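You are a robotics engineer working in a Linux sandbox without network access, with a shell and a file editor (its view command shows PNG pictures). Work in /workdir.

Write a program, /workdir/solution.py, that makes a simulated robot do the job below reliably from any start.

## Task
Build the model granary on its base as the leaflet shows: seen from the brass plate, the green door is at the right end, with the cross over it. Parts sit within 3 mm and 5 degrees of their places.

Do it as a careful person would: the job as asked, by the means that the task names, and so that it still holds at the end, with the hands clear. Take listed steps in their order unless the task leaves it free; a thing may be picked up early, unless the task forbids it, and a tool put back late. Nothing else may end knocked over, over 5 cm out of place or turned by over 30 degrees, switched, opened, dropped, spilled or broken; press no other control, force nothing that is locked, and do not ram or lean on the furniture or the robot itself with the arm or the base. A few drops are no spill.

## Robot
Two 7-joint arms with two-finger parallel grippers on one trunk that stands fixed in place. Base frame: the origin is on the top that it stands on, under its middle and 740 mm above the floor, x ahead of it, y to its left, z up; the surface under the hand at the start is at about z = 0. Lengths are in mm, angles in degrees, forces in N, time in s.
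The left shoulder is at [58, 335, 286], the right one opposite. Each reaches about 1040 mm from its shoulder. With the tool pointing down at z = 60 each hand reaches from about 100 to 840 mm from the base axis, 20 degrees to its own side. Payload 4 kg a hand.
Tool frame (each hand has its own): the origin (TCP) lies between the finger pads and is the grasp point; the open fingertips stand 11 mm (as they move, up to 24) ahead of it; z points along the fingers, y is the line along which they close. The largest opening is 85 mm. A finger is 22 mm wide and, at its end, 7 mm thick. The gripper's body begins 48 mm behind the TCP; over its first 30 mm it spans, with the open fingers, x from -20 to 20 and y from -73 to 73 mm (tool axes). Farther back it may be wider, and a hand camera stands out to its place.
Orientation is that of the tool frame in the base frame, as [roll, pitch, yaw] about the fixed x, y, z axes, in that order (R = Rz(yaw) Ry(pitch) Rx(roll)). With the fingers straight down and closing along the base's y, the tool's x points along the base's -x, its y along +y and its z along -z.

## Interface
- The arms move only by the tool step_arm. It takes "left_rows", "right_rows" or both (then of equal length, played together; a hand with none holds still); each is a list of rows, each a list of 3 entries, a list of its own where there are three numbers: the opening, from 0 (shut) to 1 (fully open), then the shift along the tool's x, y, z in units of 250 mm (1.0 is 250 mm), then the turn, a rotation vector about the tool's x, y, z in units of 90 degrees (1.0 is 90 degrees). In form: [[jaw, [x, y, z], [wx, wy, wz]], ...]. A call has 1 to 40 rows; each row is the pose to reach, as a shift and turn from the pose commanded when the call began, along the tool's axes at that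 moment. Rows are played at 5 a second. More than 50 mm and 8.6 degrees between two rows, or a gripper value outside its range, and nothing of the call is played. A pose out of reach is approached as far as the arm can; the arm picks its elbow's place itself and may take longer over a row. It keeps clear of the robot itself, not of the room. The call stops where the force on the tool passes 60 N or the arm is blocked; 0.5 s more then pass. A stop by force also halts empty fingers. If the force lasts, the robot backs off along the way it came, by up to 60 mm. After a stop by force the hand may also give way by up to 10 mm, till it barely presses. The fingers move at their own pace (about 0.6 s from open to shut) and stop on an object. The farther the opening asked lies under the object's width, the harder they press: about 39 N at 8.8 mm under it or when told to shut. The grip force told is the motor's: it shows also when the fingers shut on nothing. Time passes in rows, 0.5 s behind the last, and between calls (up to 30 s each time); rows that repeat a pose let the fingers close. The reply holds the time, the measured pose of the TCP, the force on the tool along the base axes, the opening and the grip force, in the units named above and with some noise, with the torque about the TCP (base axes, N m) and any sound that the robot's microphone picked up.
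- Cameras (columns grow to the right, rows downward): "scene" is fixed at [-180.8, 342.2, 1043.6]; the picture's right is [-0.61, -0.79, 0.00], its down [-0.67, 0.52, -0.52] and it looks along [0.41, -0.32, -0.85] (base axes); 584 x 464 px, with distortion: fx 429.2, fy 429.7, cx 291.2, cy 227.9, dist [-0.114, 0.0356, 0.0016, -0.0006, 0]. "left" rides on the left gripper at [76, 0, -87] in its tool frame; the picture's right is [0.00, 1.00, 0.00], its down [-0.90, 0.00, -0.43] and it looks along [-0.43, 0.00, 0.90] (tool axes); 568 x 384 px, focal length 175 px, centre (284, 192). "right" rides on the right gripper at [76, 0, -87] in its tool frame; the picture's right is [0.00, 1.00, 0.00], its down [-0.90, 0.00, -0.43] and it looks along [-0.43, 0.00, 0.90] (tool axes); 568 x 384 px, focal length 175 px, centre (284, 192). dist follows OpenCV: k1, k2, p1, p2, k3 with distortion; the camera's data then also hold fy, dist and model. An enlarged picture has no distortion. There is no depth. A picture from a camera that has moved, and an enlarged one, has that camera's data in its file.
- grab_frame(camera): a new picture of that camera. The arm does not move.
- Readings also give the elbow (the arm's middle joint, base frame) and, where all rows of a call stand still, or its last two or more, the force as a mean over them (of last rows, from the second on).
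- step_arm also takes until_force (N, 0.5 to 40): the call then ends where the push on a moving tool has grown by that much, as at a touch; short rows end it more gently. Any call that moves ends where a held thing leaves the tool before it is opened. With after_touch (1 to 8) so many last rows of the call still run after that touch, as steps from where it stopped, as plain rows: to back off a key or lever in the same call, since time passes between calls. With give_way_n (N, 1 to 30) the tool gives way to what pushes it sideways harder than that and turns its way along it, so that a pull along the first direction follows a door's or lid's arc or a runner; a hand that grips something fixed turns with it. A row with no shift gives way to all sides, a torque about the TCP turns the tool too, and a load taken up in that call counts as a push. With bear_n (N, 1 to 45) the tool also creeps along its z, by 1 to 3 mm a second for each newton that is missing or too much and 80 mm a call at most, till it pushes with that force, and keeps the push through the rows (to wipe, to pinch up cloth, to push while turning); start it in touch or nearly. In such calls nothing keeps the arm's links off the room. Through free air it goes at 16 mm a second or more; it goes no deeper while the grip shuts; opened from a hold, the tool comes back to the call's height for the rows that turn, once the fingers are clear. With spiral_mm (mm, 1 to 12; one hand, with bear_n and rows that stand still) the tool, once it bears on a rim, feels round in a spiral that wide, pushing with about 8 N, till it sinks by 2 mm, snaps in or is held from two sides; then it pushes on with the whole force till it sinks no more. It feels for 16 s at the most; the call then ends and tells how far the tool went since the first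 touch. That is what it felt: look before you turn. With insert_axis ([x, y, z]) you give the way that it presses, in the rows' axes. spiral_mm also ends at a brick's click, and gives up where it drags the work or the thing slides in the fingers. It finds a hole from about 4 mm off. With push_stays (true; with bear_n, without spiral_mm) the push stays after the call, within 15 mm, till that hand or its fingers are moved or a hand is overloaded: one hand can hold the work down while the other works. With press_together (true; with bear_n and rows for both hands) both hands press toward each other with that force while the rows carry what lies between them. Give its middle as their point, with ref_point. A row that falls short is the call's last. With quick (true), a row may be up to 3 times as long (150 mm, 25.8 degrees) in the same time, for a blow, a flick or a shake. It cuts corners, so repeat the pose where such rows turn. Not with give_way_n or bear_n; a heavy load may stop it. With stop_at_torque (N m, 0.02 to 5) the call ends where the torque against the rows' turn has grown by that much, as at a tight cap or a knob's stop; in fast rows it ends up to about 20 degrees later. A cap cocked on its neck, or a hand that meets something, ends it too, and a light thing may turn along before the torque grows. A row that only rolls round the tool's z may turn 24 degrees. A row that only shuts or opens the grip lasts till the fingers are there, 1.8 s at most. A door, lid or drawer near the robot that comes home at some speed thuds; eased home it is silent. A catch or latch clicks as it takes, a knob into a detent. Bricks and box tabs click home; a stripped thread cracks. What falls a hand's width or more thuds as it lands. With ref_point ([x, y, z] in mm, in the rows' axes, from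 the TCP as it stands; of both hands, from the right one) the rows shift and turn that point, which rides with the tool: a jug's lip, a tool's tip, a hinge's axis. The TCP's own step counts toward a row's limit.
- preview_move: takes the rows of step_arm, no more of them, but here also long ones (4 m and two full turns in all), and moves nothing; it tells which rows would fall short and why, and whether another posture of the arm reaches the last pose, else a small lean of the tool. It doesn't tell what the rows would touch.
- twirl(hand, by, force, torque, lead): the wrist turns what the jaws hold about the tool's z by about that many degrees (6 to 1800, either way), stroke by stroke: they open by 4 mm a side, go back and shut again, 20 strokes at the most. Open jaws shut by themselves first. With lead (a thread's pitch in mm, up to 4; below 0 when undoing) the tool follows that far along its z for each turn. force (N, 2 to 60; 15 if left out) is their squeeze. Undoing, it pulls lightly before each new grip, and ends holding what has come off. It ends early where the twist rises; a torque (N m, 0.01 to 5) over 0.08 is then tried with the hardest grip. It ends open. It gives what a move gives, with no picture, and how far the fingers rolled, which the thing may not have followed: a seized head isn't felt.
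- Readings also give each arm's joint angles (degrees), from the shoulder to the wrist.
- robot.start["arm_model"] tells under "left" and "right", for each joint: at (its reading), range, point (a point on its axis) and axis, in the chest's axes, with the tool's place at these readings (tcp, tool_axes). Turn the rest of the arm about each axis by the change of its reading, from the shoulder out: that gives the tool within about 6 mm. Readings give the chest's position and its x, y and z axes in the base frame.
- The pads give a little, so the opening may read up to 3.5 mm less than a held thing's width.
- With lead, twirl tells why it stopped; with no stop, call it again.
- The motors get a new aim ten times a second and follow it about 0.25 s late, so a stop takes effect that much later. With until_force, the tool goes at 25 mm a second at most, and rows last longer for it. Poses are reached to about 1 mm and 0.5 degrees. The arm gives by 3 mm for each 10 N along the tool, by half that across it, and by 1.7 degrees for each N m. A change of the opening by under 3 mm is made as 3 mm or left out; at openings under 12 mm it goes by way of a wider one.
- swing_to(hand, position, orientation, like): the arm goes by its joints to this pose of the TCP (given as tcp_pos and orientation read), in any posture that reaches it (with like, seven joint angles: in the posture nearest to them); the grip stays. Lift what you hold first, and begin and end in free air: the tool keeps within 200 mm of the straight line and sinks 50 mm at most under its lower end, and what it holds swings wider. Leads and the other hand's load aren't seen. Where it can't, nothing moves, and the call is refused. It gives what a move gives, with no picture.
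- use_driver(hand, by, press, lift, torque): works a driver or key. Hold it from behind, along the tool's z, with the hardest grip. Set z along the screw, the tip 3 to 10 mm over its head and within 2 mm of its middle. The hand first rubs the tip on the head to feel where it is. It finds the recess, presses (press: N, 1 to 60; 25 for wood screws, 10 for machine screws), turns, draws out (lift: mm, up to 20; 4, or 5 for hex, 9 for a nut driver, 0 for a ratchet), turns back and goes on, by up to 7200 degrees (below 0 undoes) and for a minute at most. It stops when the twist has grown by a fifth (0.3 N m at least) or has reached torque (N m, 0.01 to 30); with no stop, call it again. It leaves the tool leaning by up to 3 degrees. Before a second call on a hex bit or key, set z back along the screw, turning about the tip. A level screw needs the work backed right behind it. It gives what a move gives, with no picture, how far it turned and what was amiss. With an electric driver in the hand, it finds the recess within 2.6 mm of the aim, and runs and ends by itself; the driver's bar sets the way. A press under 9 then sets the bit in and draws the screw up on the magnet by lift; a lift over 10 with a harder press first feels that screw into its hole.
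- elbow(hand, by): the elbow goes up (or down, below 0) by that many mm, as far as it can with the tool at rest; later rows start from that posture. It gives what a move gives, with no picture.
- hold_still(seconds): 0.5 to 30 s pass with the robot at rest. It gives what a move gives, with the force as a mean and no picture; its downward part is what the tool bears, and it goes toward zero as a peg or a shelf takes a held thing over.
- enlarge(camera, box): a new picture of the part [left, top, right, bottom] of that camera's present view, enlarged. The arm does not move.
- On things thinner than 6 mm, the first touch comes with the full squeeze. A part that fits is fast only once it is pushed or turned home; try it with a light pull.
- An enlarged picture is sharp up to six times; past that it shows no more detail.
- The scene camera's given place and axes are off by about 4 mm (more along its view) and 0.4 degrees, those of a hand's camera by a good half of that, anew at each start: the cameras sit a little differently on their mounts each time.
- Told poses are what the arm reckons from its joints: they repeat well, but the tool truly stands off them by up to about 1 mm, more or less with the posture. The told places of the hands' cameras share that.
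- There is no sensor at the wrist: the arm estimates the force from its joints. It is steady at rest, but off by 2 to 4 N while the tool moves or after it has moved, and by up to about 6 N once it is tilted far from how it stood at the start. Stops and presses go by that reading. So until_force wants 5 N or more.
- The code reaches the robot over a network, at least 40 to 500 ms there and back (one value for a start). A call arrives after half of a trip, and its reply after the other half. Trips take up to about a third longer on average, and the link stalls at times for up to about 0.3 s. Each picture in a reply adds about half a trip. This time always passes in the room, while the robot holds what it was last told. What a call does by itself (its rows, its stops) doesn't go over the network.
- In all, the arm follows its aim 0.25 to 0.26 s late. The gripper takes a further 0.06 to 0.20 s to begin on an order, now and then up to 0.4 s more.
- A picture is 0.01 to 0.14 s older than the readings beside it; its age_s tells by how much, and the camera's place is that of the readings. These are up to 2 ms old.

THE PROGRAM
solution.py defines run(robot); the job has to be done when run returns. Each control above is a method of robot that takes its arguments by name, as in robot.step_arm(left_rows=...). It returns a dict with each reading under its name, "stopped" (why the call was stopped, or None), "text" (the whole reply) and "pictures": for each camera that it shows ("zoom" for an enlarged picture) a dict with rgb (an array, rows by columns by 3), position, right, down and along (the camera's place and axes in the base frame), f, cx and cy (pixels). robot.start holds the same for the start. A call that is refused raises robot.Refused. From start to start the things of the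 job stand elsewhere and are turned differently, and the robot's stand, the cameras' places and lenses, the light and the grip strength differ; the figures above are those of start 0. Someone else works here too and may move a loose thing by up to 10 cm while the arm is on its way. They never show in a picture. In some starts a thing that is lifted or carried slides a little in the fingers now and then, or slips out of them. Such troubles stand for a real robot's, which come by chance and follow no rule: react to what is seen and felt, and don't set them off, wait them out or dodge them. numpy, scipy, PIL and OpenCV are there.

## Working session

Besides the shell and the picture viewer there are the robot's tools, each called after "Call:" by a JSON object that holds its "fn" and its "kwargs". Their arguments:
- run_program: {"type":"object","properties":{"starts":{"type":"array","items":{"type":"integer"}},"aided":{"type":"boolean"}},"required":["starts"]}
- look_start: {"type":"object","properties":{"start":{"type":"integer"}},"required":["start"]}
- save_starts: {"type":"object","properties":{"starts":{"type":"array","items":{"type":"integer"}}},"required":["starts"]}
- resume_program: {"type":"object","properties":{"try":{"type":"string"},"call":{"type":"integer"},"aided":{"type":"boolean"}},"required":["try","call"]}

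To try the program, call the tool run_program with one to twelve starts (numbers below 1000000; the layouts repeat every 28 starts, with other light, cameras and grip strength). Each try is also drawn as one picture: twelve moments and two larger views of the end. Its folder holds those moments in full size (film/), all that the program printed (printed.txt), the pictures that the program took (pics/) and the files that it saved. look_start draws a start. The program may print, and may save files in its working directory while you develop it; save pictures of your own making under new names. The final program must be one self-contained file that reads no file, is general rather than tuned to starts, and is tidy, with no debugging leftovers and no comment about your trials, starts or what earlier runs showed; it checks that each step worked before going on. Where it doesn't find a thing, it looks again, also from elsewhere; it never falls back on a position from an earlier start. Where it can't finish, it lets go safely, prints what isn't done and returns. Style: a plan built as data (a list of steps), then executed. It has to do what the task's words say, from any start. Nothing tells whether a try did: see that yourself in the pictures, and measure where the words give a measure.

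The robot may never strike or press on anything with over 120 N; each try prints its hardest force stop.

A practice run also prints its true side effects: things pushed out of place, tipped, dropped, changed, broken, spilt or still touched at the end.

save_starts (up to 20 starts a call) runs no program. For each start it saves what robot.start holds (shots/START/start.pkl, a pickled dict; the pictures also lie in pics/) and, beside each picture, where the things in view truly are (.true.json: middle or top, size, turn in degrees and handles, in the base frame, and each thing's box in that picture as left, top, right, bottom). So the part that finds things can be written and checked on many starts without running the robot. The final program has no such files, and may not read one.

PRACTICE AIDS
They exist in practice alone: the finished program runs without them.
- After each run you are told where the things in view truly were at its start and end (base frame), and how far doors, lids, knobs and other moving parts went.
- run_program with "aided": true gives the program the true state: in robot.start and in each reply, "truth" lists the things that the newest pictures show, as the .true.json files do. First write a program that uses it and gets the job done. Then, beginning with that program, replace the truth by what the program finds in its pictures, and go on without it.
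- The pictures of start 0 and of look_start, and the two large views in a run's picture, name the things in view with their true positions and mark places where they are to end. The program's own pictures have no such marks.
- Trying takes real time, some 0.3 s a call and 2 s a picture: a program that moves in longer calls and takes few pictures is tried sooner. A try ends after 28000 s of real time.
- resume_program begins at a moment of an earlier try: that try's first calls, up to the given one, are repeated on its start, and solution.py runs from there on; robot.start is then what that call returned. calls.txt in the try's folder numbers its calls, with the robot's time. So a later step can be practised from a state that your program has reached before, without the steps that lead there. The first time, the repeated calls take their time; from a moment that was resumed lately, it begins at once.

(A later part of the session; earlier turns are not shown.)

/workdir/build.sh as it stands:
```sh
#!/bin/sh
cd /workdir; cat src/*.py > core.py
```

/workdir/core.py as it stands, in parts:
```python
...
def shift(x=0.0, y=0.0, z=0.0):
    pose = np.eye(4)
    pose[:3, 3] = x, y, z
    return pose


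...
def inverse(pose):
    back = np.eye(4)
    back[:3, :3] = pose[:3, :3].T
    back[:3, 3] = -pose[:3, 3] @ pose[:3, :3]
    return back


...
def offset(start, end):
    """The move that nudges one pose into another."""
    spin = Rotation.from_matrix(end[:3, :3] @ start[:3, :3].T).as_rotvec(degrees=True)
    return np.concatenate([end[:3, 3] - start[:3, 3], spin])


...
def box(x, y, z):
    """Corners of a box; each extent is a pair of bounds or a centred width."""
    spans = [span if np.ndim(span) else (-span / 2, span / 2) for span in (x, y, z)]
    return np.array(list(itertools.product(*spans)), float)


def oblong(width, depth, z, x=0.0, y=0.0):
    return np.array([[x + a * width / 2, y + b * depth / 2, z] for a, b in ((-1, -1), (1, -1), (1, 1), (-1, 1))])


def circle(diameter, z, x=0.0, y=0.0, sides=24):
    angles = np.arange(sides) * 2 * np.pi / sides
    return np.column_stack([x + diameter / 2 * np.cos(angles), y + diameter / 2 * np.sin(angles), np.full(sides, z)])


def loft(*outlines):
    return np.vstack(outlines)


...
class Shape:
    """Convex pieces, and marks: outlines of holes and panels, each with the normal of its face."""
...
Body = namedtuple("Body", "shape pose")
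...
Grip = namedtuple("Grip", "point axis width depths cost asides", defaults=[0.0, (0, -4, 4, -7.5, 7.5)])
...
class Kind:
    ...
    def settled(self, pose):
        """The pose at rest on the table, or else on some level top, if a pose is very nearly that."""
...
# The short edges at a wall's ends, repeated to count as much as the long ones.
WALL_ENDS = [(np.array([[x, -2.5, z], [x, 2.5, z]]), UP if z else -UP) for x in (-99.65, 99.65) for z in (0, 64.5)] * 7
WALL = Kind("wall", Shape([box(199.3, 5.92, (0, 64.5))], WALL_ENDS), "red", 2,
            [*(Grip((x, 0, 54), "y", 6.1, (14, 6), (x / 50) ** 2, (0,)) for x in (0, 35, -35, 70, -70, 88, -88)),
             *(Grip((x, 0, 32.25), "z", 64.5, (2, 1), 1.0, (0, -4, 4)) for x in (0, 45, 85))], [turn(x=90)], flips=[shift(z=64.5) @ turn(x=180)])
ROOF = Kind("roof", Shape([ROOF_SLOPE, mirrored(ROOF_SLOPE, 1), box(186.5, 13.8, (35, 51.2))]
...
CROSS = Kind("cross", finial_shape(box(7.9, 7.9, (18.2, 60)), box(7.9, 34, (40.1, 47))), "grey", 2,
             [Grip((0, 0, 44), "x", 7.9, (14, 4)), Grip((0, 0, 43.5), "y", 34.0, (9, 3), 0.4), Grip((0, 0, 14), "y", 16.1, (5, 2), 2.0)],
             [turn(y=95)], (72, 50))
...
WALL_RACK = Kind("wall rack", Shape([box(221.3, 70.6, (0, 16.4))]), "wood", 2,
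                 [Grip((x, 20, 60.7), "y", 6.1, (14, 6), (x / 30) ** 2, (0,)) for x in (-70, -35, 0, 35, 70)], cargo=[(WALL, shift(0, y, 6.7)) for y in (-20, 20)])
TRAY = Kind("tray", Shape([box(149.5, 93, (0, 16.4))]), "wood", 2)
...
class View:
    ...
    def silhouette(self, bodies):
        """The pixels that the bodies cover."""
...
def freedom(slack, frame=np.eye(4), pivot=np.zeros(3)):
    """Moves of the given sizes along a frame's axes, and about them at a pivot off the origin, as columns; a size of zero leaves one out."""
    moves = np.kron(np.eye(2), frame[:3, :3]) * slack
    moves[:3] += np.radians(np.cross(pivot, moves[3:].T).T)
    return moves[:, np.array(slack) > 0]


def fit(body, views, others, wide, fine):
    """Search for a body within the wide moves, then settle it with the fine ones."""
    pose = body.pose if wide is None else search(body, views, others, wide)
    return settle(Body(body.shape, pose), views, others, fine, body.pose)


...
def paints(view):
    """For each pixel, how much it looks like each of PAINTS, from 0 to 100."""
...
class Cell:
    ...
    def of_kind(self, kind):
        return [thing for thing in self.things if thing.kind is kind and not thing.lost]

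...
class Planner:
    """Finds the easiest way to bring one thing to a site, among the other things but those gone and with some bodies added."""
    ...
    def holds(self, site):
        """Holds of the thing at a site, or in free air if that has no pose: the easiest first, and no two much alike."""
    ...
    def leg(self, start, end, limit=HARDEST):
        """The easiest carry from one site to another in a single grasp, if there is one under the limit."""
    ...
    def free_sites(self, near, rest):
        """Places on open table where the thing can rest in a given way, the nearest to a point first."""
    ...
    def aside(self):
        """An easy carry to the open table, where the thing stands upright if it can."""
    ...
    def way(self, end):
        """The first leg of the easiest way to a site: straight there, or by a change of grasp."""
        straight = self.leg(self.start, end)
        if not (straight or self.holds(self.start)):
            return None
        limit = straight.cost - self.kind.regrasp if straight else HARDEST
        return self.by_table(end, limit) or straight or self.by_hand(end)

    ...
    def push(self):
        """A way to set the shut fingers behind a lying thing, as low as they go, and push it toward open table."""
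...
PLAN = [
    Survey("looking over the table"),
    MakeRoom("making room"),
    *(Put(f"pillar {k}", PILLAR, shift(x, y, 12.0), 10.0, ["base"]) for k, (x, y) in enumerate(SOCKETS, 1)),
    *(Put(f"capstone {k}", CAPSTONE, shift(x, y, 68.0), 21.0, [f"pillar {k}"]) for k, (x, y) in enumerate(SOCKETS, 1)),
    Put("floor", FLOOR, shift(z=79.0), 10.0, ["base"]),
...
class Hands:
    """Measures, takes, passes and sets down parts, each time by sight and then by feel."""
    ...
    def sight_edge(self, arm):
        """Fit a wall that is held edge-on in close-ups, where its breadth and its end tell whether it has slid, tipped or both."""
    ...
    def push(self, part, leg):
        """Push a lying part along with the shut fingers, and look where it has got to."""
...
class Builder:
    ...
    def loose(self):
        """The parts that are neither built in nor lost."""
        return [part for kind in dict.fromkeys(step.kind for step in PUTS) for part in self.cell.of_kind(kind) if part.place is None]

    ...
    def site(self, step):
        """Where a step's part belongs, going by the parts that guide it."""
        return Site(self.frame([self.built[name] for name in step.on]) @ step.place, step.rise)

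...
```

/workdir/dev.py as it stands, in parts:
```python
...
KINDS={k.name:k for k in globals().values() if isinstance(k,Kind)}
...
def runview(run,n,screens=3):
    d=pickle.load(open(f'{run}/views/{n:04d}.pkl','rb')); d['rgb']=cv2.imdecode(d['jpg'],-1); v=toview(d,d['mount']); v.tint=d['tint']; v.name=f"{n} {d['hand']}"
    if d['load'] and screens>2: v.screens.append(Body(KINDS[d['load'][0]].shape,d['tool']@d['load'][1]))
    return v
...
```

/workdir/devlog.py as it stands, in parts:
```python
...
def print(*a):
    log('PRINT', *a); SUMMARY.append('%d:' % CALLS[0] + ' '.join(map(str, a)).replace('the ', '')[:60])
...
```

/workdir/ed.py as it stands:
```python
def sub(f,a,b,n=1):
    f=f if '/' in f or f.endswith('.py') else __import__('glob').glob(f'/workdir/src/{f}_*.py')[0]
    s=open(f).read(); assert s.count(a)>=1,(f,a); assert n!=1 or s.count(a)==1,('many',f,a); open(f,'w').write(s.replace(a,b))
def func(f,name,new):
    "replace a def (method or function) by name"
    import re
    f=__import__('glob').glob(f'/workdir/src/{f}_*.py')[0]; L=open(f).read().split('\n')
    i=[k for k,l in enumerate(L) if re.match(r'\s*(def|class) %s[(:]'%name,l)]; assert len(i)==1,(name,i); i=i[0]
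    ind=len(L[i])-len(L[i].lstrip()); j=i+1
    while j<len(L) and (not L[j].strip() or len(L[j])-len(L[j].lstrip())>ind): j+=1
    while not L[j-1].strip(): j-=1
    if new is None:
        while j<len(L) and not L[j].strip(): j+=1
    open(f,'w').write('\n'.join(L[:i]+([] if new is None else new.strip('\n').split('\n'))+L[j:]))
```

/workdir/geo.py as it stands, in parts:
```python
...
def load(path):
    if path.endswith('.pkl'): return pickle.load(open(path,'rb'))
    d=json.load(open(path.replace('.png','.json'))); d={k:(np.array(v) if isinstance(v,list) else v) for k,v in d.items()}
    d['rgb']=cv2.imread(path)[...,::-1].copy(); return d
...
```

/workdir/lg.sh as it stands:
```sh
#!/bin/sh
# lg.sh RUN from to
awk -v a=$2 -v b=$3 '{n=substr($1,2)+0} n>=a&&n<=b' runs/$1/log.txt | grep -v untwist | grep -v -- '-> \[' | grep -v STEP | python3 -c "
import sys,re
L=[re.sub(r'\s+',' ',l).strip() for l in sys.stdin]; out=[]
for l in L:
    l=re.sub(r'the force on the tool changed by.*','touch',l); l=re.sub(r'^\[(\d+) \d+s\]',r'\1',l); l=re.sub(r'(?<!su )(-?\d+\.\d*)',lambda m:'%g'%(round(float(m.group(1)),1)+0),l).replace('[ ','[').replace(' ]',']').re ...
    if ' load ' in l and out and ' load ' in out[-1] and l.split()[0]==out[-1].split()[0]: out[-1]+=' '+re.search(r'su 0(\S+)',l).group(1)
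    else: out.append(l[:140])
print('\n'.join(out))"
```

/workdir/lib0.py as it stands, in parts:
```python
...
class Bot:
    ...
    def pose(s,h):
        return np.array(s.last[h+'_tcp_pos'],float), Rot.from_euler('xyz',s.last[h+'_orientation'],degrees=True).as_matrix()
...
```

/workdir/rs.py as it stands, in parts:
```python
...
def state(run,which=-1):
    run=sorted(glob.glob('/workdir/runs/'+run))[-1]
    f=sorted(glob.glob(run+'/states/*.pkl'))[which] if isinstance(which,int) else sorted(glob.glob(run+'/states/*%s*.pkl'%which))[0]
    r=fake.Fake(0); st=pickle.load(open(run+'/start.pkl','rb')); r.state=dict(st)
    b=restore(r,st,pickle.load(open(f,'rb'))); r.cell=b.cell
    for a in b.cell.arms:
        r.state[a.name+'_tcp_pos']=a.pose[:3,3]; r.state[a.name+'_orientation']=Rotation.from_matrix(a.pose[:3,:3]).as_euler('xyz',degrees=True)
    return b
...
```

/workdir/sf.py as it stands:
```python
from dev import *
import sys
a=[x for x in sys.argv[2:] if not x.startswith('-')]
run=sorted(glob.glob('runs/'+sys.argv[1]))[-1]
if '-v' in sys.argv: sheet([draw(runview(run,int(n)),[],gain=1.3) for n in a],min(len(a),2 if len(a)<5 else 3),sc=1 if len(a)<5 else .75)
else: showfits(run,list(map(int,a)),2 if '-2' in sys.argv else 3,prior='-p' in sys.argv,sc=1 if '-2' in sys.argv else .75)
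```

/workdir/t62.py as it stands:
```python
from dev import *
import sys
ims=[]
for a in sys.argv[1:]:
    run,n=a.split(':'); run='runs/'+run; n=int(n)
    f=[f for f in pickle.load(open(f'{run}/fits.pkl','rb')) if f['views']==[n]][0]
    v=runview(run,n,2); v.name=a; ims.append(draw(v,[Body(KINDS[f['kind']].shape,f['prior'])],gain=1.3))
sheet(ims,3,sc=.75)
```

```bash
cd /workdir && python3 - <<'E'
from ed import *
sub('c','for x in (-99.65, 99.65) for z in (0, 64.5)]','for x in (-99.8, 99.8) for z in (0, 66)]')
sub('c','box(199.3, 5.92, (0, 64.5))','box(199.6, 5.92, (0, 66))')
sub('c','Grip((x, 0, 54), "y", 6.1','Grip((x, 0, 55.5), "y", 6.1')
sub('c','Grip((x, 0, 32.25), "z", 64.5,','Grip((x, 0, 33), "z", 66.0,')
sub('c','shift(z=64.5)','shift(z=66)')
sub('c','shift(0, y, 6.7)','shift(0, y, 5.1)')
E
sh build.sh; cat > t77.py <<'E'
"replay sight_edge along runs, carrying the new estimate on"
from dev import *
import sys,types
DZ=-1.5 if '-o' in sys.argv else 0
for g in [a for a in sys.argv[1:] if a[0]!='-']:
  for run in sorted(glob.glob('runs/'+g)):
    F=pickle.load(open(f'{run}/fits.pkl','rb')); held=None; last=None; out=[]
    for i,f in enumerate(F):
        if f['kind']=='wall' and f['who']!='fitted':
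            if held is not None: out.append('\n      ')
            held=None
        if f['who']!='fitted' or f['views']==last: continue
        last=f['views']; d=pickle.load(open(f"{run}/views/{last[0]:04d}.pkl",'rb')); V=[runview(run,n,2) for n in last]
        if held is None: held=h0=inverse(d['before'])@f['prior']@shift(z=DZ); out.append('x%.0f'%inverse(held)[0,3])
        it=iter(V); P=d['before']; arm=types.SimpleNamespace(pose=P,held=held,photograph=lambda *a,**k:next(it),view_from=lambda p:V[0])
        r,_=Hands.sight_edge(None,arm); held=inverse(P)@r.pose
        m=offset(np.eye(4),inverse(h0@shift(z=33))@held@shift(z=33))
        out.append('%d:%.1f,%.1f,%.1f°(%.2f|%.2f)'%(last[1],m[0],m[2],m[4],r.support,max(x['support'] for x in F[i:i+3])))
    print(run[5:],' '.join(out).rstrip())
E
export OMP_NUM_THREADS=1; python3 t77.py -o '035_*'
```

```text
035_start44 x0 655:0.1,0.1,0.0°(0.90|0.90) 665:-0.1,-0.2,0.0°(0.89|0.90) 669:-0.4,-0.4,0.0°(0.91|0.91) 
       x-0 692:0.1,-0.4,0.0°(0.89|0.90) 702:0.0,-0.5,0.0°(0.88|0.89) 708:-0.4,-0.6,-0.0°(0.87|0.87)
035_start45 x1 603:0.0,-0.5,0.0°(0.90|0.91) 612:0.8,0.3,0.0°(0.88|0.88) 620:0.5,0.3,0.0°(0.91|0.91) 
       x0 644:0.3,-1.2,0.0°(0.90|0.90) 653:0.6,-0.3,0.0°(0.89|0.89) 658:0.5,-0.3,0.0°(0.91|0.91)
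035_start46 x-0 589:-0.3,1.7,-0.0°(0.94|0.94) 598:-0.0,0.8,0.0°(0.90|0.91) 602:-0.3,0.6,0.0°(0.91|0.91) 
       x-0 625:0.0,-0.3,-0.0°(0.93|0.93) 634:0.4,-0.3,-0.2°(0.79|0.80) 640:-0.2,-0.3,-0.2°(0.79|0.79)
035_start47 x0 791:-0.2,0.1,-0.0°(0.91|0.92) 800:-0.1,-0.7,0.0°(0.89|0.91) 804:-0.4,-0.3,0.0°(0.90|0.91) 
       x0 826:0.2,-1.0,0.0°(0.91|0.92) 835:0.5,-1.7,0.0°(0.88|0.89) 839:1.0,-2.5,0.0°(0.89|0.90)
035_start48 x0 587:0.4,-0.0,0.0°(0.93|0.93) 597:0.5,-0.0,0.0°(0.93|0.94) 602:0.6,-0.0,0.0°(0.94|0.94) 
       x0 629:0.3,0.3,0.0°(0.93|0.93) 639:0.4,0.3,0.0°(0.95|0.95) 647:0.1,0.3,1.4°(0.91|0.92)
035_start49 x-0 614:0.2,-0.1,0.0°(0.88|0.89) 624:0.2,0.2,0.0°(0.91|0.91) 628:0.2,0.4,0.0°(0.89|0.89) 
       x-1 653:0.3,-0.8,0.0°(0.85|0.85) 663:0.3,-0.8,0.0°(0.87|0.87) 667:0.5,-0.4,0.0°(0.88|0.88)
035_start50 x-44 733:0.9,2.4,-0.0°(0.81|0.83) 744:1.6,1.9,-0.0°(0.64|0.67) 748:2.2,0.6,0.9°(0.62|0.62) 757:2.1,-2.9,0.9°(0.57|0.58) 762:2.2,0.6,0.9°(0.69|0.70) 771:2.2,1.2,0.9°(0.65|0.66) 775:-1.3,-4.0,8.1°(0.67|0.68) 787:-2.4,-5.4,10.3°(0.77|0.76) 791:-2.2,-5.2,10.3°(0.77|0.79) 799:-2.0,-4.3,10.3°(0.77|0.76) 
       x-0 818:0.3,-0.3,0.0°(0.92|0.92) 
       x37 903:0.2,-0.4,-0.6°(0.86|0.86) 919:1.7,-2.9,-4.8°(0.89|0.91) 923:1.8,-4.0,-4.8°(0.79|0.79) 933:1.4,-3.5,-3.9°(0.91|0.91) 937:1.4,-4.2,-3.9°(0.89|0.89) 946:1.4,-3.7,-3.9°(0.89|0.90) 950:1.4,-4.1,-3.9°(0.90|0.90) 956:2.7,-9.9,-5.5°(0.89|0.87)
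035_start51 x0 711:0.4,-0.5,0.0°(0.91|0.92) 721:0.4,-7.0,0.0°(0.91|0.91) 729:0.3,-7.2,0.0°(0.88|0.89) 
       x-0 754:-0.2,-1.4,-0.0°(0.92|0.92) 764:-0.2,-5.7,-0.0°(0.91|0.91) 768:-0.3,-5.9,-0.0°(0.88|0.89)
035_start52 
035_start53 x35 597:2.8,-5.6,-8.5°(0.53|0.56) 606:2.9,-6.4,-8.5°(0.61|0.63) 610:2.1,-5.8,-7.3°(0.73|0.74) 613:-1.2,-1.2,1.3°(0.37|0.54) 622:-1.1,-2.8,1.3°(0.82|0.91) 630:-5.5,2.3,9.8°(0.91|0.92) 633:-3.8,6.2,9.8°(0.73|0.42) 645:-5.1,-4.0,9.8°(0.71|0.86) 649:-6.7,-0.6,14.8°(0.73|0.82) 652:-10.8,7.1,26.1°(0.48|0.45) 661:-11.3,9.1,28.6°(0.73|0.74) 667:-10.6,9.9,28.6°(0.69|0.72) 670:-11.4,9.5,28.6°(0.63|0.69) 677:-11.5,9.3,28.6°(0.75|0.84) 
       x-4 698:0.2,-2.0,0.0°(0.84|0.84) 708:-0.2,-2.0,1.0°(0.92|0.91) 712:-0.6,-2.0,1.0°(0.92|0.92) 
       x35 738:-0.4,0.5,0.7°(0.77|0.76) 747:-0.5,0.4,0.7°(0.87|0.87) 752:-0.4,0.6,1.0°(0.87|0.87)
035_start54 x-0 831:-0.6,0.0,0.5°(0.94|0.94) 841:-0.3,0.4,0.5°(0.86|0.86) 845:-0.5,0.2,0.5°(0.92|0.91) 
       x-0 868:0.1,-0.1,0.0°(0.92|0.92) 877:-0.0,0.1,0.0°(0.86|0.86) 881:0.1,0.1,-0.2°(0.87|0.88)
035_start55 x-12 696:0.0,-0.0,-0.0°(0.89|0.90) 705:0.0,-0.5,0.0°(0.92|0.92) 713:-0.1,0.1,0.0°(0.86|0.86) 
       x-11 739:0.6,0.0,-1.4°(0.80|0.80) 748:0.6,-0.3,-1.4°(0.90|0.89) 754:0.5,-0.3,-1.4°(0.84|0.85)
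```

```bash
cd /workdir && ./lg.sh 035_start47 845 1030 | cut -c1-130 | grep -v -E "home_in" | head -64
```

```text
846 fit#366 measure wall [-0.6 -0.8 0.4 0.2 0.1 0] su 0.78 n 248
846 fit#367 measure wall [-0.7 -0.6 1.1 0.1 0.2 0.1] su 0.77 n 248
846 placed back wall off [-0.7 -0.7 0 0 0 0.1] in base [-0.2 40 91]
854 fit#368 measure base [0.1 -0.1 -0.2 0 0 0] su 0.82 n 164
854 fit#369 measure floor [-0.5 0.2 -0.7 0 0 -0.1] su 0.75 n 414
854 centred [array([0.5, -0.8, 0 , 0 , 0 , 0])]
854 pick roof [512 115 0] right cost 0.5 tilt 0 width 13.8 rise 0 exit [0 0 1]
862 fit#370 measure roof [-0.1 0.1 1.2 0 0 0.1] su 0.43 n 422
865 step_arm STOP stopped in row 5 (right hand): touch
865 descend short 11.9 err [0.6 -0.6 11.9 0.1 0 0] F [1.7 -0.5 2.2]
866 PRINT roof: the roof is not clear for the fingers
868 search roof [511.9 115.2 1.2]
889 found roof [488.4 168.2 0] up [0 0 1] lost []
889 pick roof [488.4 168.2 0] left cost 0 tilt 0 width 13.8 rise 0 exit [0 0 1]
896 fit#371 measure roof [-0.1 0.2 1.2 0 0 0] su 0.71 n 392
899 descend short 0 err [0.4 0.1 0 0.1 0.1 0.2] F [-0.5 0.9 3.8]
900 jaw 3.8 -> 13.9 24N F [-1.3 1 5]
903 fit#372 load roof [0.1 -0.1 -0.2 0 -0.2 -0.1] su 0.76 n 204 .70 .25 .76
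910 fit#376 measure door gable [-0.1 -0.4 0.1 0 0 -0.2] su 0.64 n 96
910 fit#377 measure plain gable [0 0.1 0.2 0 0 -0.1] su 0.69 n 97
911 fit#378 load roof [0.1 -0.2 0.3 0 0 0] su 0.76 n 203 .71 .36 .76
915 descend short 0 err [-0.1 0.7 -0.5 -0.2 0 -0.2] F [-0.8 1.1 -2.2]
916 fit#382 load roof [0.4 -0.2 0.6 -0.1 0 0] su 0.75 n 203 .72 .38 .75 .75 .73 .48 .32 .39
917 step_arm STOP stopped in row 8 (left hand): touch
917 descend short 10.1 err [0.1 0.1 10.1 0.1 -0.1 -0.2] F [0.2 1 0.7]
918 fit#391 load roof [-0.2 -0.1 -0.8 0 0 0] su 0.44 n 199 .34 .24 .75
919 PRINT roof: the roof does not go in
925 fit#395 measure door gable [0.1 -0.3 0.1 0 0 -0.1] su 0.66 n 94
925 fit#396 measure plain gable [0.3 -0.1 0.2 0 0 0] su 0.74 n 100
926 fit#397 load roof [-0.1 -0.1 -0.2 0 0 0] su 0.77 n 206 .73 .29 .77
928 descend short 0 err [0 0.1 -0.2 0.1 0.1 0] F [-2.3 1.2 0.1]
929 fit#401 load roof [0.3 -0.3 0.4 0 0 0] su 0.76 n 205 .72 .31 .76
930 step_arm STOP stopped in row 9 (left hand): touch
930 descend short 10.1 err [0.1 0.2 10.1 0.2 -0.2 0] F [-0.3 0.2 0.7]
931 fit#405 load roof [-0.1 -0.1 -0.2 0 0 -0.2] su 0.48 n 202 .32 .33 .52 .78
932 PRINT roof: the roof does not go in
938 fit#410 measure door gable [-0.2 0.3 -0.1 0 0 0] su 0.63 n 94
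938 fit#411 measure plain gable [-0.4 -0.1 0.2 0 0 -0.1] su 0.71 n 103
939 fit#412 load roof [-0.7 0.1 -5.4 -0.1 0 0] su 0.72 n 203 .70 .34 .75 .74 .72 .40 .37 .43
942 descend short 0 err [0.7 0.1 0.3 -0.2 -0.2 0] F [-1.3 -0.6 0.1]
943 fit#421 load roof [0.4 -0.1 -0.4 0.1 0 0] su 0.76 n 217 .73 .36 .79
944 step_arm STOP stopped in row 8 (left hand): touch
944 descend short 9.7 err [0.2 -0.1 9.7 0 -0.5 -0.1] F [0.7 2.5 0]
945 fit#425 load roof [0.3 -0.1 0.8 0 0 -0.2] su 0.52 n 214 .40 .31 .61 .70 .68 .39 .33 .36
946 PRINT roof: the roof does not go in
952 fit#434 measure door gable [0.2 -0.3 0 0 0 0] su 0.61 n 93
952 fit#435 measure plain gable [0.5 -0.2 0.3 0 0 0] su 0.75 n 101
953 fit#436 load roof [-0.2 -0.1 -1 0 0 0] su 0.48 n 224 .44 .31 .58 .68 .65 .42 .29 .39
957 descend short 0 err [0.3 0.3 0.9 0.1 0.1 0.2] F [0.1 0.7 0.5]
958 fit#445 load roof [0.3 0.1 -0.3 -0.1 0 -0.1] su 0.67 n 224 .61 .33 .69 .74 .69 .43 .31 .33
959 step_arm STOP stopped in row 8 (left hand): touch
959 descend short 10 err [0.3 0.9 9.9 0.1 -0.1 0.2] F [1.8 1.8 0.1]
960 fit#454 load roof [-0.1 -0.1 -0.5 0 0 -0.2] su 0.41 n 228 .39 .24 .67 .71 .70 .41 .39 .34
961 PRINT roof: the roof does not go in
961 set_down roof [499.2 222.3 0] up [0 0 1] cost 0.1 tilt 15
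965 fit#463 load roof [-0.3 -0.1 0 -0.1 0 0.1] su 0.68 n 201 .32 .41 .69 .70 .61 .45 .34 .41
966 descend short 0 err [-0.1 -1.2 -1.4 0.1 0.2 0.1] F [-1.1 1.1 -1.2]
967 step_arm STOP stopped in row 6 (left hand): touch
967 descend short 2.6 err [-0.4 -1.1 2.4 -0.1 0.2 0.1] F [-1.3 0.9 -0.6]
969 pick roof [499.2 222.3 0] left cost 0 tilt 0 width 13.8 rise 0 exit [0 0 1]
976 fit#472 measure roof [5 -1.1 1.4 0 0 0.1] su 0.74 n 413
978 descend short 0 err [0.2 -0.2 -1 -0.1 0.2 -0.1] F [-2.5 2.6 2.7]
979 jaw 3.8 -> 13.9 24N F [-2.4 3.4 2]
982 fit#473 load roof [0.4 0 -0.3 0 0 0.1] su 0.74 n 204 .74 .38 .76 .76 .74 .46 .21 .38
```

```bash
cd /workdir && python3 sf.py 035_start47 371 375 394 472 -2; ./lg.sh 035_start47 982 1030 | cut -c1-130 | grep -v -E "home_in" | grep -E "descend|PRINT"
```

```text
994 descend short 0 err [-0.3 -0.4 -0.1 0.1 0.4 0] F [-0.3 1.6 -0.5]
996 descend short 8.9 err [0 -0.3 8.8 -0.1 0.7 0.1] F [-2.4 2.2 0.7]
998 PRINT roof: the roof does not go in
1008 descend short 0 err [0.1 -0.2 -0.1 0.1 0.2 -0.1] F [-1.4 0.4 0.4]
1010 descend short 10.5 err [-0.5 0.1 10.5 0 0.3 -0.2] F [0.4 1.7 0.1]
1012 PRINT roof: the roof does not go in
1023 descend short 0 err [0.3 0.1 -0.5 0.1 -0.3 0.3] F [-0.1 1.2 -0.3]
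1025 descend short 10.4 err [0.1 -0.1 10.4 0.3 -0.7 0.3] F [-0.6 1.8 0.8]
1027 PRINT roof: the roof does not go in
1027 PRINT Stopped: no way is left for roof. Not done: roof, cross, pinnacle, centring the roof.
```

View /workdir/v/a.png

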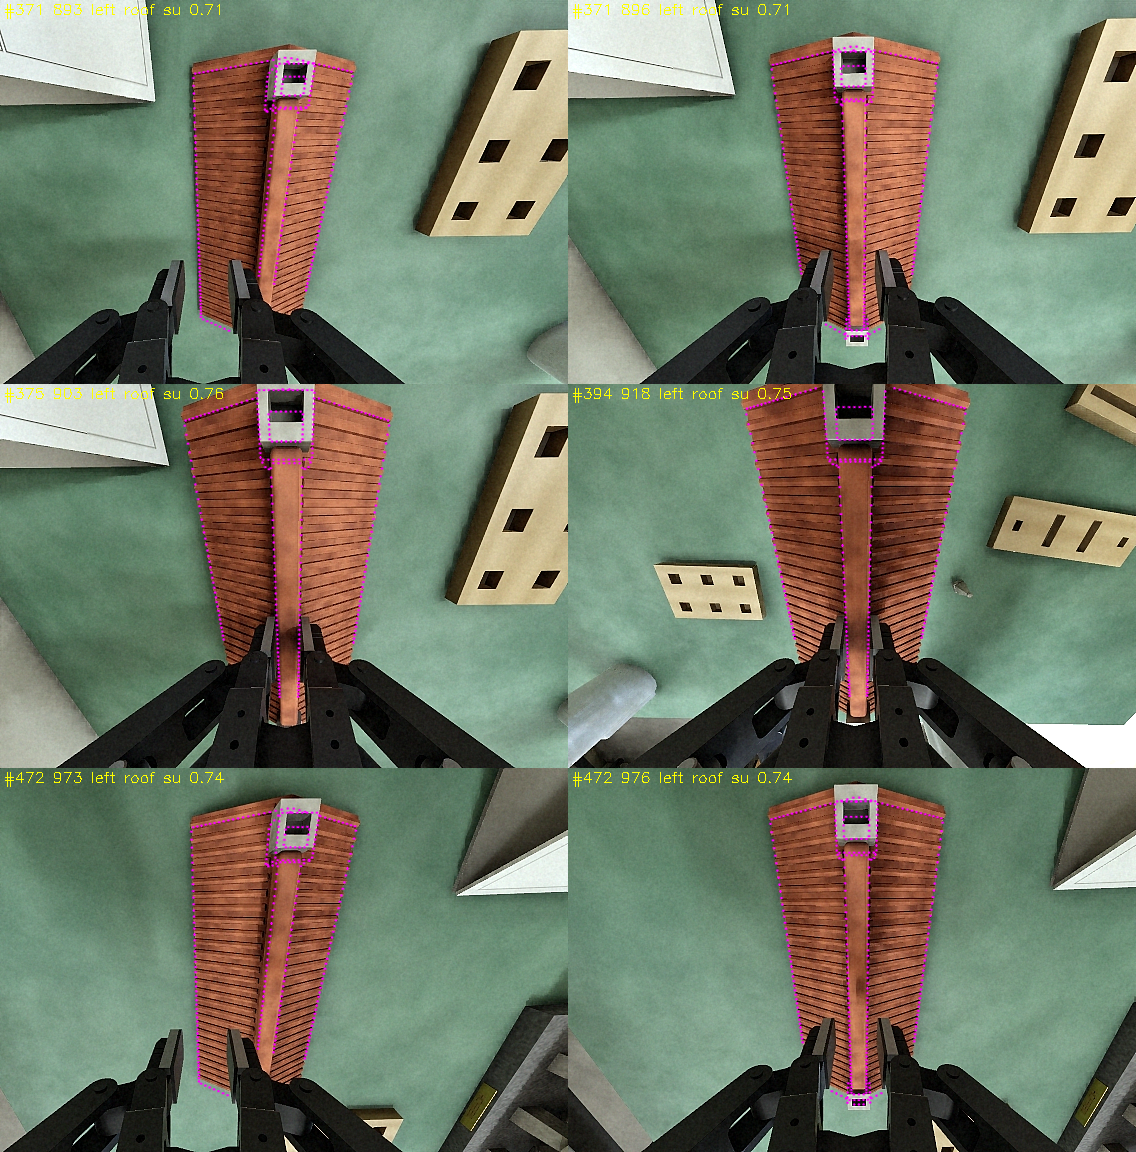

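```bash
cd /workdir && cat > t78.py <<'E'
from dev import *
import sys,collections
def bare(body,views):
    seen=np.concatenate([paints(v)[...,0][ndimage.binary_erosion(v.silhouette([body]))&~v.silhouette(v.screens)] for v in views])
    return seen.mean()/100
D=collections.defaultdict(list)
for g in sys.argv[1:]:
  for run in sorted(glob.glob('runs/'+g)):
    F=pickle.load(open(f'{run}/fits.pkl','rb'))
    for i,f in enumerate(F):
        if f['who'] not in('measure','<listcomp>') or f['screens'][0]>2 or f['prior'][2,3]>20: continue
        V=[runview(run,n,k) for n,k in zip(f['views'],f['screens'])]; O=[Body(KINDS[a].shape,b) for a,b in f['others']]; S=KINDS[f['kind']].shape
        s=bare(Body(S,f['pose']),V); D[f['kind']].append((round(s,2),round(f['support'],2)))
        if f['kind']=='roof':
            R=[fit(Body(S,f['prior']@shift(x)),V,O,f['wide'],f['fine']) for x in (-12,-6,0,6,12)]
            print(run[5:],i,' '.join(dict.fromkeys('%.0f:%.2f/%.3f'%((inverse(f['prior'])@r.pose)[0,3],r.support,bare(Body(S,r.pose),V)) for r in R)))
for k,v in D.items(): print(k,len(v),[tuple(map(float,x)) for x in sorted(v)[::-1][:9]],'least support',sorted(float(x[1]) for x in v)[:6])
E
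export OMP_NUM_THREADS=1; python3 t78.py '035_*'
```

```text
035_start44 360 -14:0.58/0.135 0:0.82/0.000 7:0.70/0.003
035_start45 401 -9:0.56/0.076 -0:0.78/0.000 6:0.66/0.003
035_start46 320 -6:0.59/0.050 -0:0.80/0.000 6:0.68/0.003
035_start47 370 -6:0.33/0.303 0:0.43/0.258 0:0.43/0.259 7:0.37/0.241
035_start47 371 -6:0.82/0.000 0:0.71/0.002 0:0.72/0.003 9:0.68/0.009
035_start47 472 -11:0.83/0.000 -5:0.74/0.002 4:0.71/0.008 11:0.67/0.014
035_start48 272 -6:0.62/0.052 -0:0.83/0.000 0:0.83/0.000 8:0.67/0.005
035_start49 379 -6:0.60/0.052 -0:0.80/0.000 6:0.68/0.002
035_start51 388 -6:0.59/0.050 -0:0.80/0.000 6:0.69/0.004
035_start53 451 -6:0.62/0.050 -0:0.82/0.000 6:0.70/0.003
035_start54 455 -6:0.70/0.003 -0:0.81/0.000 6:0.62/0.050
035_start55 346 -15:0.72/0.007 -6:0.74/0.001 0:0.84/0.000 6:0.65/0.037
pillar 225 [(0.03, 0.68), (0.03, 0.57), (0.03, 0.56), (0.02, 0.8), (0.02, 0.78), (0.02, 0.76), (0.02, 0.75), (0.02, 0.74), (0.02, 0.73)] least support [0.32, 0.55, 0.56, 0.57, 0.59, 0.59]
capstone 80 [(1.0, 0.01), (0.5, 0.45), (0.02, 0.82), (0.01, 0.91), (0.01, 0.9), (0.01, 0.88), (0.01, 0.85), (0.01, 0.84), (0.01, 0.84)] least support [0.01, 0.45, 0.58, 0.6, 0.64, 0.64]
floor 11 [(0.04, 0.89), (0.04, 0.86), (0.03, 0.87), (0.03, 0.86), (0.03, 0.83), (0.03, 0.83), (0.03, 0.83), (0.03, 0.81), (0.02, 0.8)] least support [0.74, 0.8, 0.81, 0.83, 0.83, 0.83]
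door gable 12 [(0.04, 0.75), (0.03, 0.69), (0.0, 0.81), (0.0, 0.78), (0.0, 0.77), (0.0, 0.77), (0.0, 0.76), (0.0, 0.76), (0.0, 0.73)] least support [0.69, 0.69, 0.7, 0.72, 0.73, 0.75]
plain gable 12 [(0.0, 0.81), (0.0, 0.8), (0.0, 0.78), (0.0, 0.73), (0.0, 0.73), (0.0, 0.69), (0.0, 0.69), (0.0, 0.68), (0.0, 0.68)] least support [0.66, 0.67, 0.68, 0.68, 0.68, 0.69]
wall 30 [(0.14, 0.79), (0.03, 0.62), (0.02, 0.77), (0.02, 0.64), (0.01, 0.68), (0.0, 0.9), (0.0, 0.89), (0.0, 0.89), (0.0, 0.89)] least support [0.59, 0.62, 0.64, 0.67, 0.68, 0.76]
base 26 [(0.03, 0.84), (0.02, 0.77), (0.02, 0.74), (0.01, 0.6), (0.0, 0.89), (0.0, 0.82), (0.0, 0.81), (0.0, 0.8), (0.0, 0.8)] least support [0.6, 0.61, 0.62, 0.63, 0.64, 0.65]
roof 12 [(0.26, 0.43), (0.0, 0.84), (0.0, 0.83), (0.0, 0.82), (0.0, 0.82), (0.0, 0.81), (0.0, 0.8), (0.0, 0.8), (0.0, 0.8)] least support [0.43, 0.71, 0.74, 0.78, 0.8, 0.8]
cross 10 [(0.01, 0.69), (0.01, 0.68), (0.01, 0.66), (0.0, 0.77), (0.0, 0.73), (0.0, 0.7), (0.0, 0.69), (0.0, 0.67), (0.0, 0.63)] least support [0.63, 0.63, 0.66, 0.67, 0.68, 0.69]
pinnacle 8 [(0.02, 0.77), (0.01, 0.73), (0.01, 0.71), (0.01, 0.67), (0.01, 0.62), (0.0, 0.76), (0.0, 0.66), (0.0, 0.64)] least support [0.62, 0.64, 0.66, 0.67, 0.71, 0.73]
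gable rack 4 [(0.13, 0.79), (0.02, 0.9), (0.0, 0.84), (0.0, 0.82)] least support [0.79, 0.82, 0.84, 0.9]
```

```bash
cd /workdir && ./lg.sh 035_start52 490 560 | cut -c1-130 | grep -v -E "home_in" | head -24; cat t64.py; python3 t62.py 035_start52:512 035_start54:221 035_start54:328 035_start50:125 035_start51:157
```

```text
492 fit#137 measure capstone [-0.2 0.6 0.1 0.2 0.2 0.1] su 0.80 n 211
492 fit#138 measure capstone [-0.2 0.2 0.9 0.4 0.3 0.2] su 0.80 n 208
492 placed capstone 3 off [-0.2 0.1 0 0 0 0] in base [-0.3 -28.6 68]
492 pick capstone [244 314 0] left cost 0.2 tilt 20 width 41.9 rise 0 exit [0 0 1]
504 fit#139 measure capstone [-0.5 -0.1 0.9 0 0 -0.2] su 0.76 n 190
508 descend short 0 err [-1 0.1 0.5 0 0.1 0.2] F [0.2 0.7 0.1]
509 jaw 31.9 -> 41.7 25N F [0.2 1 0.5]
512 fit#140 load capstone [-0.1 0.3 5 0 0 0] su 0.09 n 150 .01 .17 .08 .09 .11 .08 .11 .06
512 PRINT capstone 4: the capstone does not sit in the fingers as it should
512 set_down capstone [244.8 328.6 0] up [0 0 1] cost 0.2 tilt 20
514 step_arm STOP stopped in row 1 (left hand): the held thing left the tool; the commanded pose is now the measured one []
514 SLIP capstone at [242.9 317.7 30.9] width 32
514 PRINT capstone 4: the capstone slipped out of the fingers
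516 search capstone [242.9 317.7 30.9]
538 found capstone [242.6 312.4 0] up [0 0 1] lost []
538 pick capstone [242.6 312.4 0] left cost 0.2 tilt 20 width 41.9 rise 0 exit [0 0 1]
550 fit#149 measure capstone [0.1 -0.6 0.8 0 0 0.1] su 0.77 n 248
552 descend short 0 err [-0.3 -0.1 0.2 0.1 0.1 -0.3] F [0.2 -0.2 0.9]
553 jaw 31.9 -> 41 29N F [0.2 0 1.1]
556 fit#150 load capstone [0.3 0.4 -0.4 -0.1 0.1 0] su 0.73 n 180 .72 .24 .73 .73 .72 .72 .21 .15
556 PRINT capstone 4: the capstone cannot be
556 PRINT capstone 4: the capstone cannot be
556 PRINT capstone 4: the capstone cannot be
556 PRINT capstone 4: the capstone cannot be
"t64.py RUN which kind lo hi : crops of loose things of a kind + diagnosis"
from rs import *
import collections,dev
exec(open('dg.py').read().split('def why')[1].split('if __name__')[0].join(['def why','']))
b=state(sys.argv[1],sys.argv[2] if sys.argv[2]!='-1' else -1); W=views_of(sys.argv[1],b,int(sys.argv[4]),int(sys.argv[5])); V=sum(W.values(),[]); ims=[]
for p in b.loose():
    if p.kind.name==sys.argv[3]:
        P=Planner(b.cell,p); print(p.pose[:3,3],'up',p.pose[:3,2],'x',p.pose[:3,0],'rise',P.start.rise,'in base',(inverse(b.built['base'].pose)@p.pose)[:3,3]); diag(b,p,P.start)
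        big=p.shape.radius>50
        ims+=crops(V,carry(p.pose,p.shape.centre),[t.body for t in b.loose() if t.kind is p.kind],half=140 if big else 70,sc=1 if big else 2)[:4]
dev.sheet(ims,4)
```

View /workdir/v/a.png

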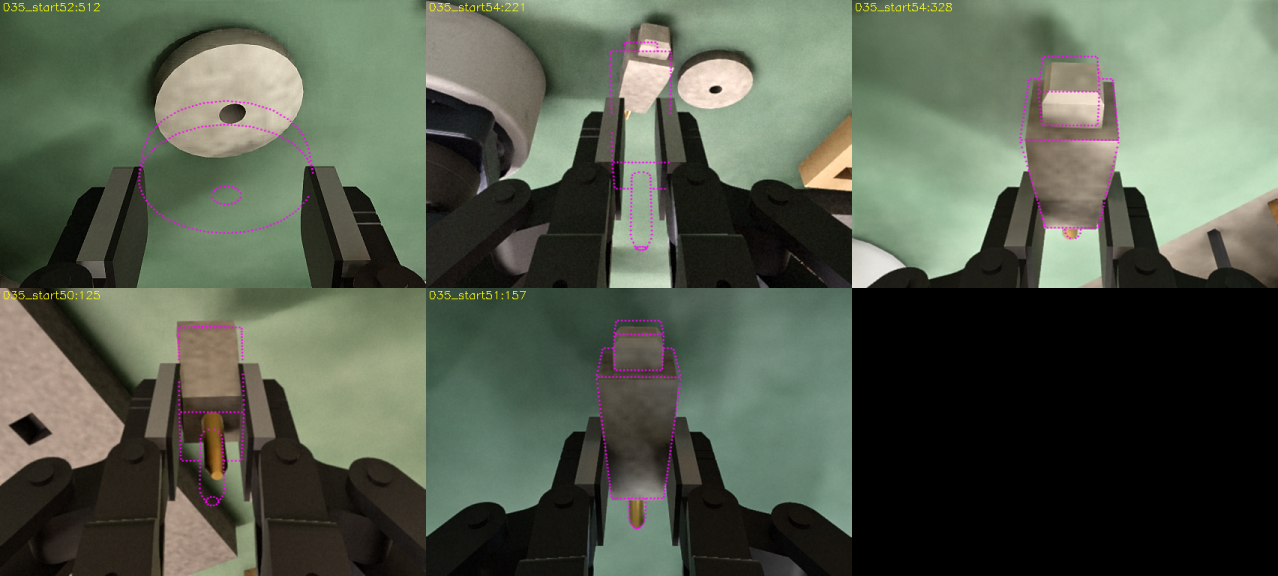

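```bash
cd /workdir && ./lg.sh 035_start54 60 130 | cut -c1-130 | head -8; python3 t64.py 035_start54 -1 cross 0 90; cat t66.py
```

```text
75 missing [] [array([2.5, -1.7, 5.4, 0.1, 0, -0.1]), array([-1.2, 1, 1.4 , 0.1 , 0.1, -0.1])]
75 pick pillar [170 -169.1 0] right cost 0.2 tilt 20 width 21.1 rise 0 exit [0 0 1]
88 fit#0 measure pillar [0.8 -0.5 0 0 0 -1.4] su 0.71 n 224
89 home_in err [-0.3 -0.4 0 -0.2 0.2 -0.1]
90 descend short 0 err [-0.1 0.2 0 -0.2 0.2 -0.1] F [1.1 0.8 2]
91 jaw 11.1 -> 20.7 24N F [1.2 0.8 2.1]
94 fit#1 load pillar [-0.3 0.1 0.4 0 -0.1 0.1] su 0.65 n 135 .64 .10 .68 .68 .49 .46 .43 .24
101 fit#10 measure base [0.2 -0.2 -0.1 0 0 -0.1] su 0.67 n 285
[ 372.11 -392.58   10.6 ] up [-0.84  0.52 -0.12] x [ 0.1  -0.06 -0.99] rise 0.0 in base [181.72  13.56  10.6 ]
   left of 1812 {'base0': 10, 'low': 4, 'forearm': 24, 'roof0': 32} 0 []
   right of 1812 {'low': 15, 'base0': 21, 'forearm': 4, 'roof1': 3, 'floor0': 15, 'roof0': 34, 'gable rack0': 3} 35 ['2.4+0.3+0.0/23', '2.4+0.6+0.0/33', '2.7+0.3+0.0/23', '2.7+0.5+0.0/23', '2.4+0.9+0.0/33']
from rs import *
import time
for r,k in (('027_start0',WALL),('027_start1',WALL),('027_start4',CROSS)):
    b=state(r)
    for p in b.loose():
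        if p.kind is k:
            t=time.time(); l=Planner(b.cell,p).push(); print(r,p.pose[:3,3],l and (round(float(l.cost),1),l.pick.arm.name,l.pick.tool[:3,3],round(tilt_of(l.pick.tool)),(l.put.tool-l.pick.tool)[:3,3]),'%.0fs'%(time.time()-t))
```

View /workdir/v/a.png

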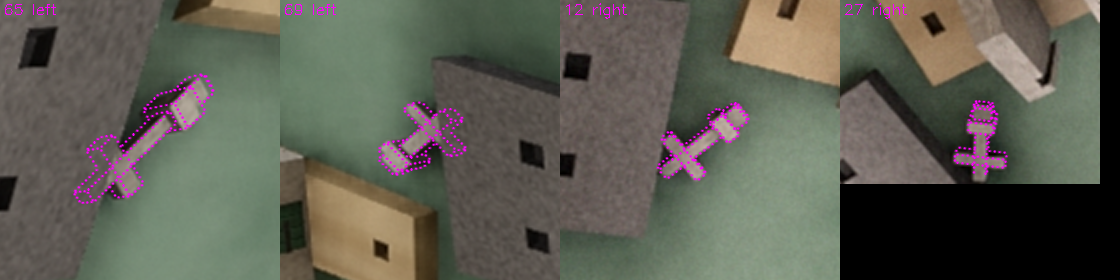

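```bash
cd /workdir && cat > t79.py <<'E'
from rs import *
b=state('035_start54',-1); c=b.cell; p=c.of_kind(CROSS)[0]; P=Planner(c,p); site=b.site(PLAN[b.done])
print([len(a.shunned) for a in c.arms],p.unwanted, offset(p.pose,CROSS.settled(p.pose)))
H=P.holds(P.start); print([(h.arm.name,round(h.cost,1),h.tool[:3,2].round(2)) for h in H])
for rest in CROSS.rests:
    S=list(itertools.islice(P.free_sites(p.pose[:3,3],rest),80)); print(rest[2],len(S),[s.pose[:2,3].round() for s in S[::8]],[ (l:=P.leg(P.start,s)) and round(l.cost) for s in S[:24]])
print(P.way(site),P.aside() is not None,P.push() is not None)
E
python3 t79.py; grep -a "cannot" runs/035_start54/log.txt | head -2
```

```text
[0, 0] False [ 0.08 -0.05 -1.    0.96  1.54  0.  ]
[('right', np.float64(3.1), array([-0.47,  0.29, -0.84])), ('right', np.float64(3.6), array([-0.33,  0.21, -0.92])), ('right', np.float64(4.7), array([-0.58,  0.36, -0.73])), ('right', np.float64(5.3), array([-0.19,  0.12, -0.97]))]
[0. 0. 1. 0.] 80 [array([ 326., -424.]), array([ 326., -499.]), array([ 251., -424.]), array([ 226., -349.]), array([ 526., -374.]), array([ 251., -499.]), array([ 176., -399.]), array([ 476., -224.]), array([ 551., -299.]), array([ 201., -274.])] [None, None, None, None, None, None, None, None, None, None, None, None, None, None, None, None, None, None, None, None, None, None, None, None]
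[-1.    0.   -0.09  9.61] 80 [array([ 296., -424.]), array([ 296., -499.]), array([ 221., -424.]), array([ 471., -299.]), array([ 221., -499.]), array([ 171., -374.]), array([ 521., -374.]), array([ 296., -574.]), array([ 171., -299.]), array([ 446., -224.])] [None, 4, 3, 3, 3, None, None, None, None, 3, 3, 3, 3, 3, 5, None, None, 6, 3, 3, 3, None, None, None]
Leg(cost=np.float64(3.4685156349328583), pick=Hold(cost=np.float64(0.3029981076721469), arm=<rs.Arm object at 0x7f7d67a72490>, grasp=Grasp(tool=array([[  0.5 ,   0.  ,   0.87, -19.17],
       [  0.  ,   1.  ,   0.  ,   0.  ],
       [ -0.87,   0.  ,   0.5 ,   2.93],
       [  0.  ,   0.  ,   0.  ,   1.  ]]), width=np.float64(16.1), cost=2.7), site=Site(pose=array([[   0.1 ,   -0.53,   -0.84,  372.11],
       [  -0.06,   -0.85,    0.52, -392.58],
       [  -0.99,    0.  ,   -0.12,   10.6 ],
       [   0.  ,    0.  ,    0.  ,    1.  ]]), rise=0.0), tool=array([[   0.78,   -0.53,   -0.33,  367.7 ],
       [  -0.48,   -0.85,    0.21, -389.84],
       [  -0.39,    0.  ,   -0.92,   29.29],
       [   0.  ,    0.  ,    0.  ,    1.  ]]), exit=array([0., 0., 1.])), put=Hold(cost=np.float64(0.4655175272607111), arm=<rs.Arm object at 0x7f7d67a72490>, grasp=Grasp(tool=array([[  0.5 ,   0.  ,   0.87, -19.17],
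       [  0.  ,   1.  ,   0.  ,   0.  ],
       [ -0.87,   0.  ,   0.5 ,   2.93],
       [  0.  ,   0.  ,   0.  ,   1.  ]]), width=np.float64(16.1), cost=2.7), site=Site(pose=array([[  -0.06,   -0.71,    0.7 ,  304.34],
       [  -0.06,    0.71,    0.7 , -520.01],
       [  -1.  ,    0.  ,   -0.09,    9.61],
       [   0.  ,    0.  ,    0.  ,    1.  ]]), rise=0.0), tool=array([[  -0.64,   -0.71,    0.3 ,  307.58],
       [  -0.64,    0.71,    0.3 , -516.76],
       [  -0.42,    0.  ,   -0.91,   28.45],
       [   0.  ,    0.  ,    0.  ,    1.  ]]), exit=array([0., 0., 1.])), taker=None) True True
[946 1607s] PRINT cross: the cross cannot be moved
[946 1607s] PRINT cross: the cross cannot be moved
```

```bash
cd /workdir && ls runs/035_start54/states | tail -3; tail -22 runs/035_start54/log.txt | cut -c1-150; cat > t79.py <<'E'
from rs import *
b=state('035_start54','0946_cross'); c=b.cell; p=c.of_kind(CROSS)[0]; P=Planner(c,p); site=b.site(PLAN[b.done])
print([(t.kind.name,t.unwanted,t.pose[:3,3]) for t in b.loose()])
print(P.way(site) is not None,P.aside() is not None,P.push() is not None)
E
python3 t79.py
```

```text
0931_cross.pkl
0946_cross.pkl
0951_end.pkl
[946 1607s]    fit#477 swung cross moved [-1.07  0.63 -1.24  5.56  9.03 -0.01] su 0.41 n 225
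[946 1607s]    fit#478 swung cross moved [ 1.85 -1.29 -0.74 -4.18 -5.92  0.41] su 0.33 n 219
[946 1607s]    fit#479 swung cross moved [-1.63  0.65  3.11 -1.02 -1.23 -0.26] su 0.23 n 139
[946 1607s]    fit#480 swung cross moved [ 1.52 -0.82 -2.51 -2.59 -3.77  0.22] su 0.24 n 226
[946 1607s] STEP cross
[946 1607s] PRINT cross: the cross cannot be moved
[946 1607s] STEP cross
[946 1607s] PRINT cross: the cross cannot be moved
[946 1607s] STEP cross
[946 1607s] PRINT cross: the cross cannot be moved
[946 1607s] STEP cross
[946 1607s] PRINT cross: the cross cannot be moved
[946 1607s] STEP cross
[946 1607s] PRINT cross: the cross cannot be moved
[946 1607s] STEP cross
[946 1607s] PRINT cross: the cross cannot be moved
[946 1607s] STEP cross
[946 1607s] PRINT cross: the cross cannot be moved
[946 1607s] STEP cross
[946 1607s] PRINT cross: the cross cannot be moved
[946 1607s] PRINT Stopped: no way is left for cross.  Not done: cross, pinnacle, centring the roof.
[947 1640s]    descend short 0.0 err [-0.82  0.13 -0.32  0.41 -0.02 -0.29] F [-0.1 -0.9  1. ]
[('cross', False, array([ 372.43, -392.12,   40.97])), ('pinnacle', False, array([ 490.1 , -583.02,    3.63]))]
False False True
```

```bash
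cd /workdir && cat > t80.py <<'E'
from dev import *
def pil(t=13.5,c=0,h=10.6,a=23.1,b=17.3,H=56):
    return Shape([loft(oblong(t-2*c,t-2*c,0),box(t,t,(c,h))) if c else box(t,t,(0,h)), loft(oblong(a,a,h), oblong(b,b,H)),loft(circle(5.9, H, sides=12), circle(5.9, 74, sides=12), circle(2.9, 77, sides=12))])
C=[]
for run in sorted(glob.glob('runs/035_*')):
    F=pickle.load(open(f'{run}/fits.pkl','rb')); G={}
    for f in F:
        if f['kind']=='pillar': G.setdefault(tuple(f['views']),[]).append(f)
    for k,(n,g) in enumerate(G.items()):
        f=max(g,key=lambda f:f['support']); hand=f['who'] in('slid_down','swung')
        if f['support']>.3 and (k%4==0 or hand and f['support']<.55): C.append((hand+(hand and f['support']<.55),f,[runview(run,m,s) for m,s in zip(n,f['screens'])]))
print([sum(c[0]==k for c in C) for k in range(3)])
for kw in ({},dict(c=1.5),dict(c=2),dict(c=2,t=14),dict(c=1.5,t=14),dict(c=1.5,t=14,h=10),dict(c=2,t=14,h=10),dict(c=2,t=14,h=10,a=23.5,b=17),dict(c=2,t=14,h=10,a=22.5),dict(c=2,t=14,h=10,b=17.8)):
    S=pil(**kw); R=[(k,fit(Body(S,f['pose']),V,[Body(KINDS[a].shape,b) for a,b in f['others']],freedom((1,1,1,1,1,1)),freedom((1,1,1,1,1,1))).support) for k,f,V in C]
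    print(kw,[round(float(np.mean([s for k,s in R if k==j])),3) for j in range(3)])
E
export OMP_NUM_THREADS=1; python3 t80.py 2>&1 | grep -v Warn
```

```text
  return _methods._mean(a, axis=axis, dtype=dtype,
  ret = ret.dtype.type(ret / rcount)
[np.int64(89), np.int64(20), np.int64(0)]
{} [0.747, 0.576, nan]
{'c': 1.5} [0.749, 0.559, nan]
{'c': 2} [0.749, 0.55, nan]
{'c': 2, 't': 14} [0.75, 0.565, nan]
{'c': 1.5, 't': 14} [0.749, 0.573, nan]
{'c': 1.5, 't': 14, 'h': 10} [0.747, 0.579, nan]
{'c': 2, 't': 14, 'h': 10} [0.747, 0.56, nan]
{'c': 2, 't': 14, 'h': 10, 'a': 23.5, 'b': 17} [0.716, 0.543, nan]
{'c': 2, 't': 14, 'h': 10, 'a': 22.5} [0.752, 0.554, nan]
{'c': 2, 't': 14, 'h': 10, 'b': 17.8} [0.65, 0.539, nan]
```

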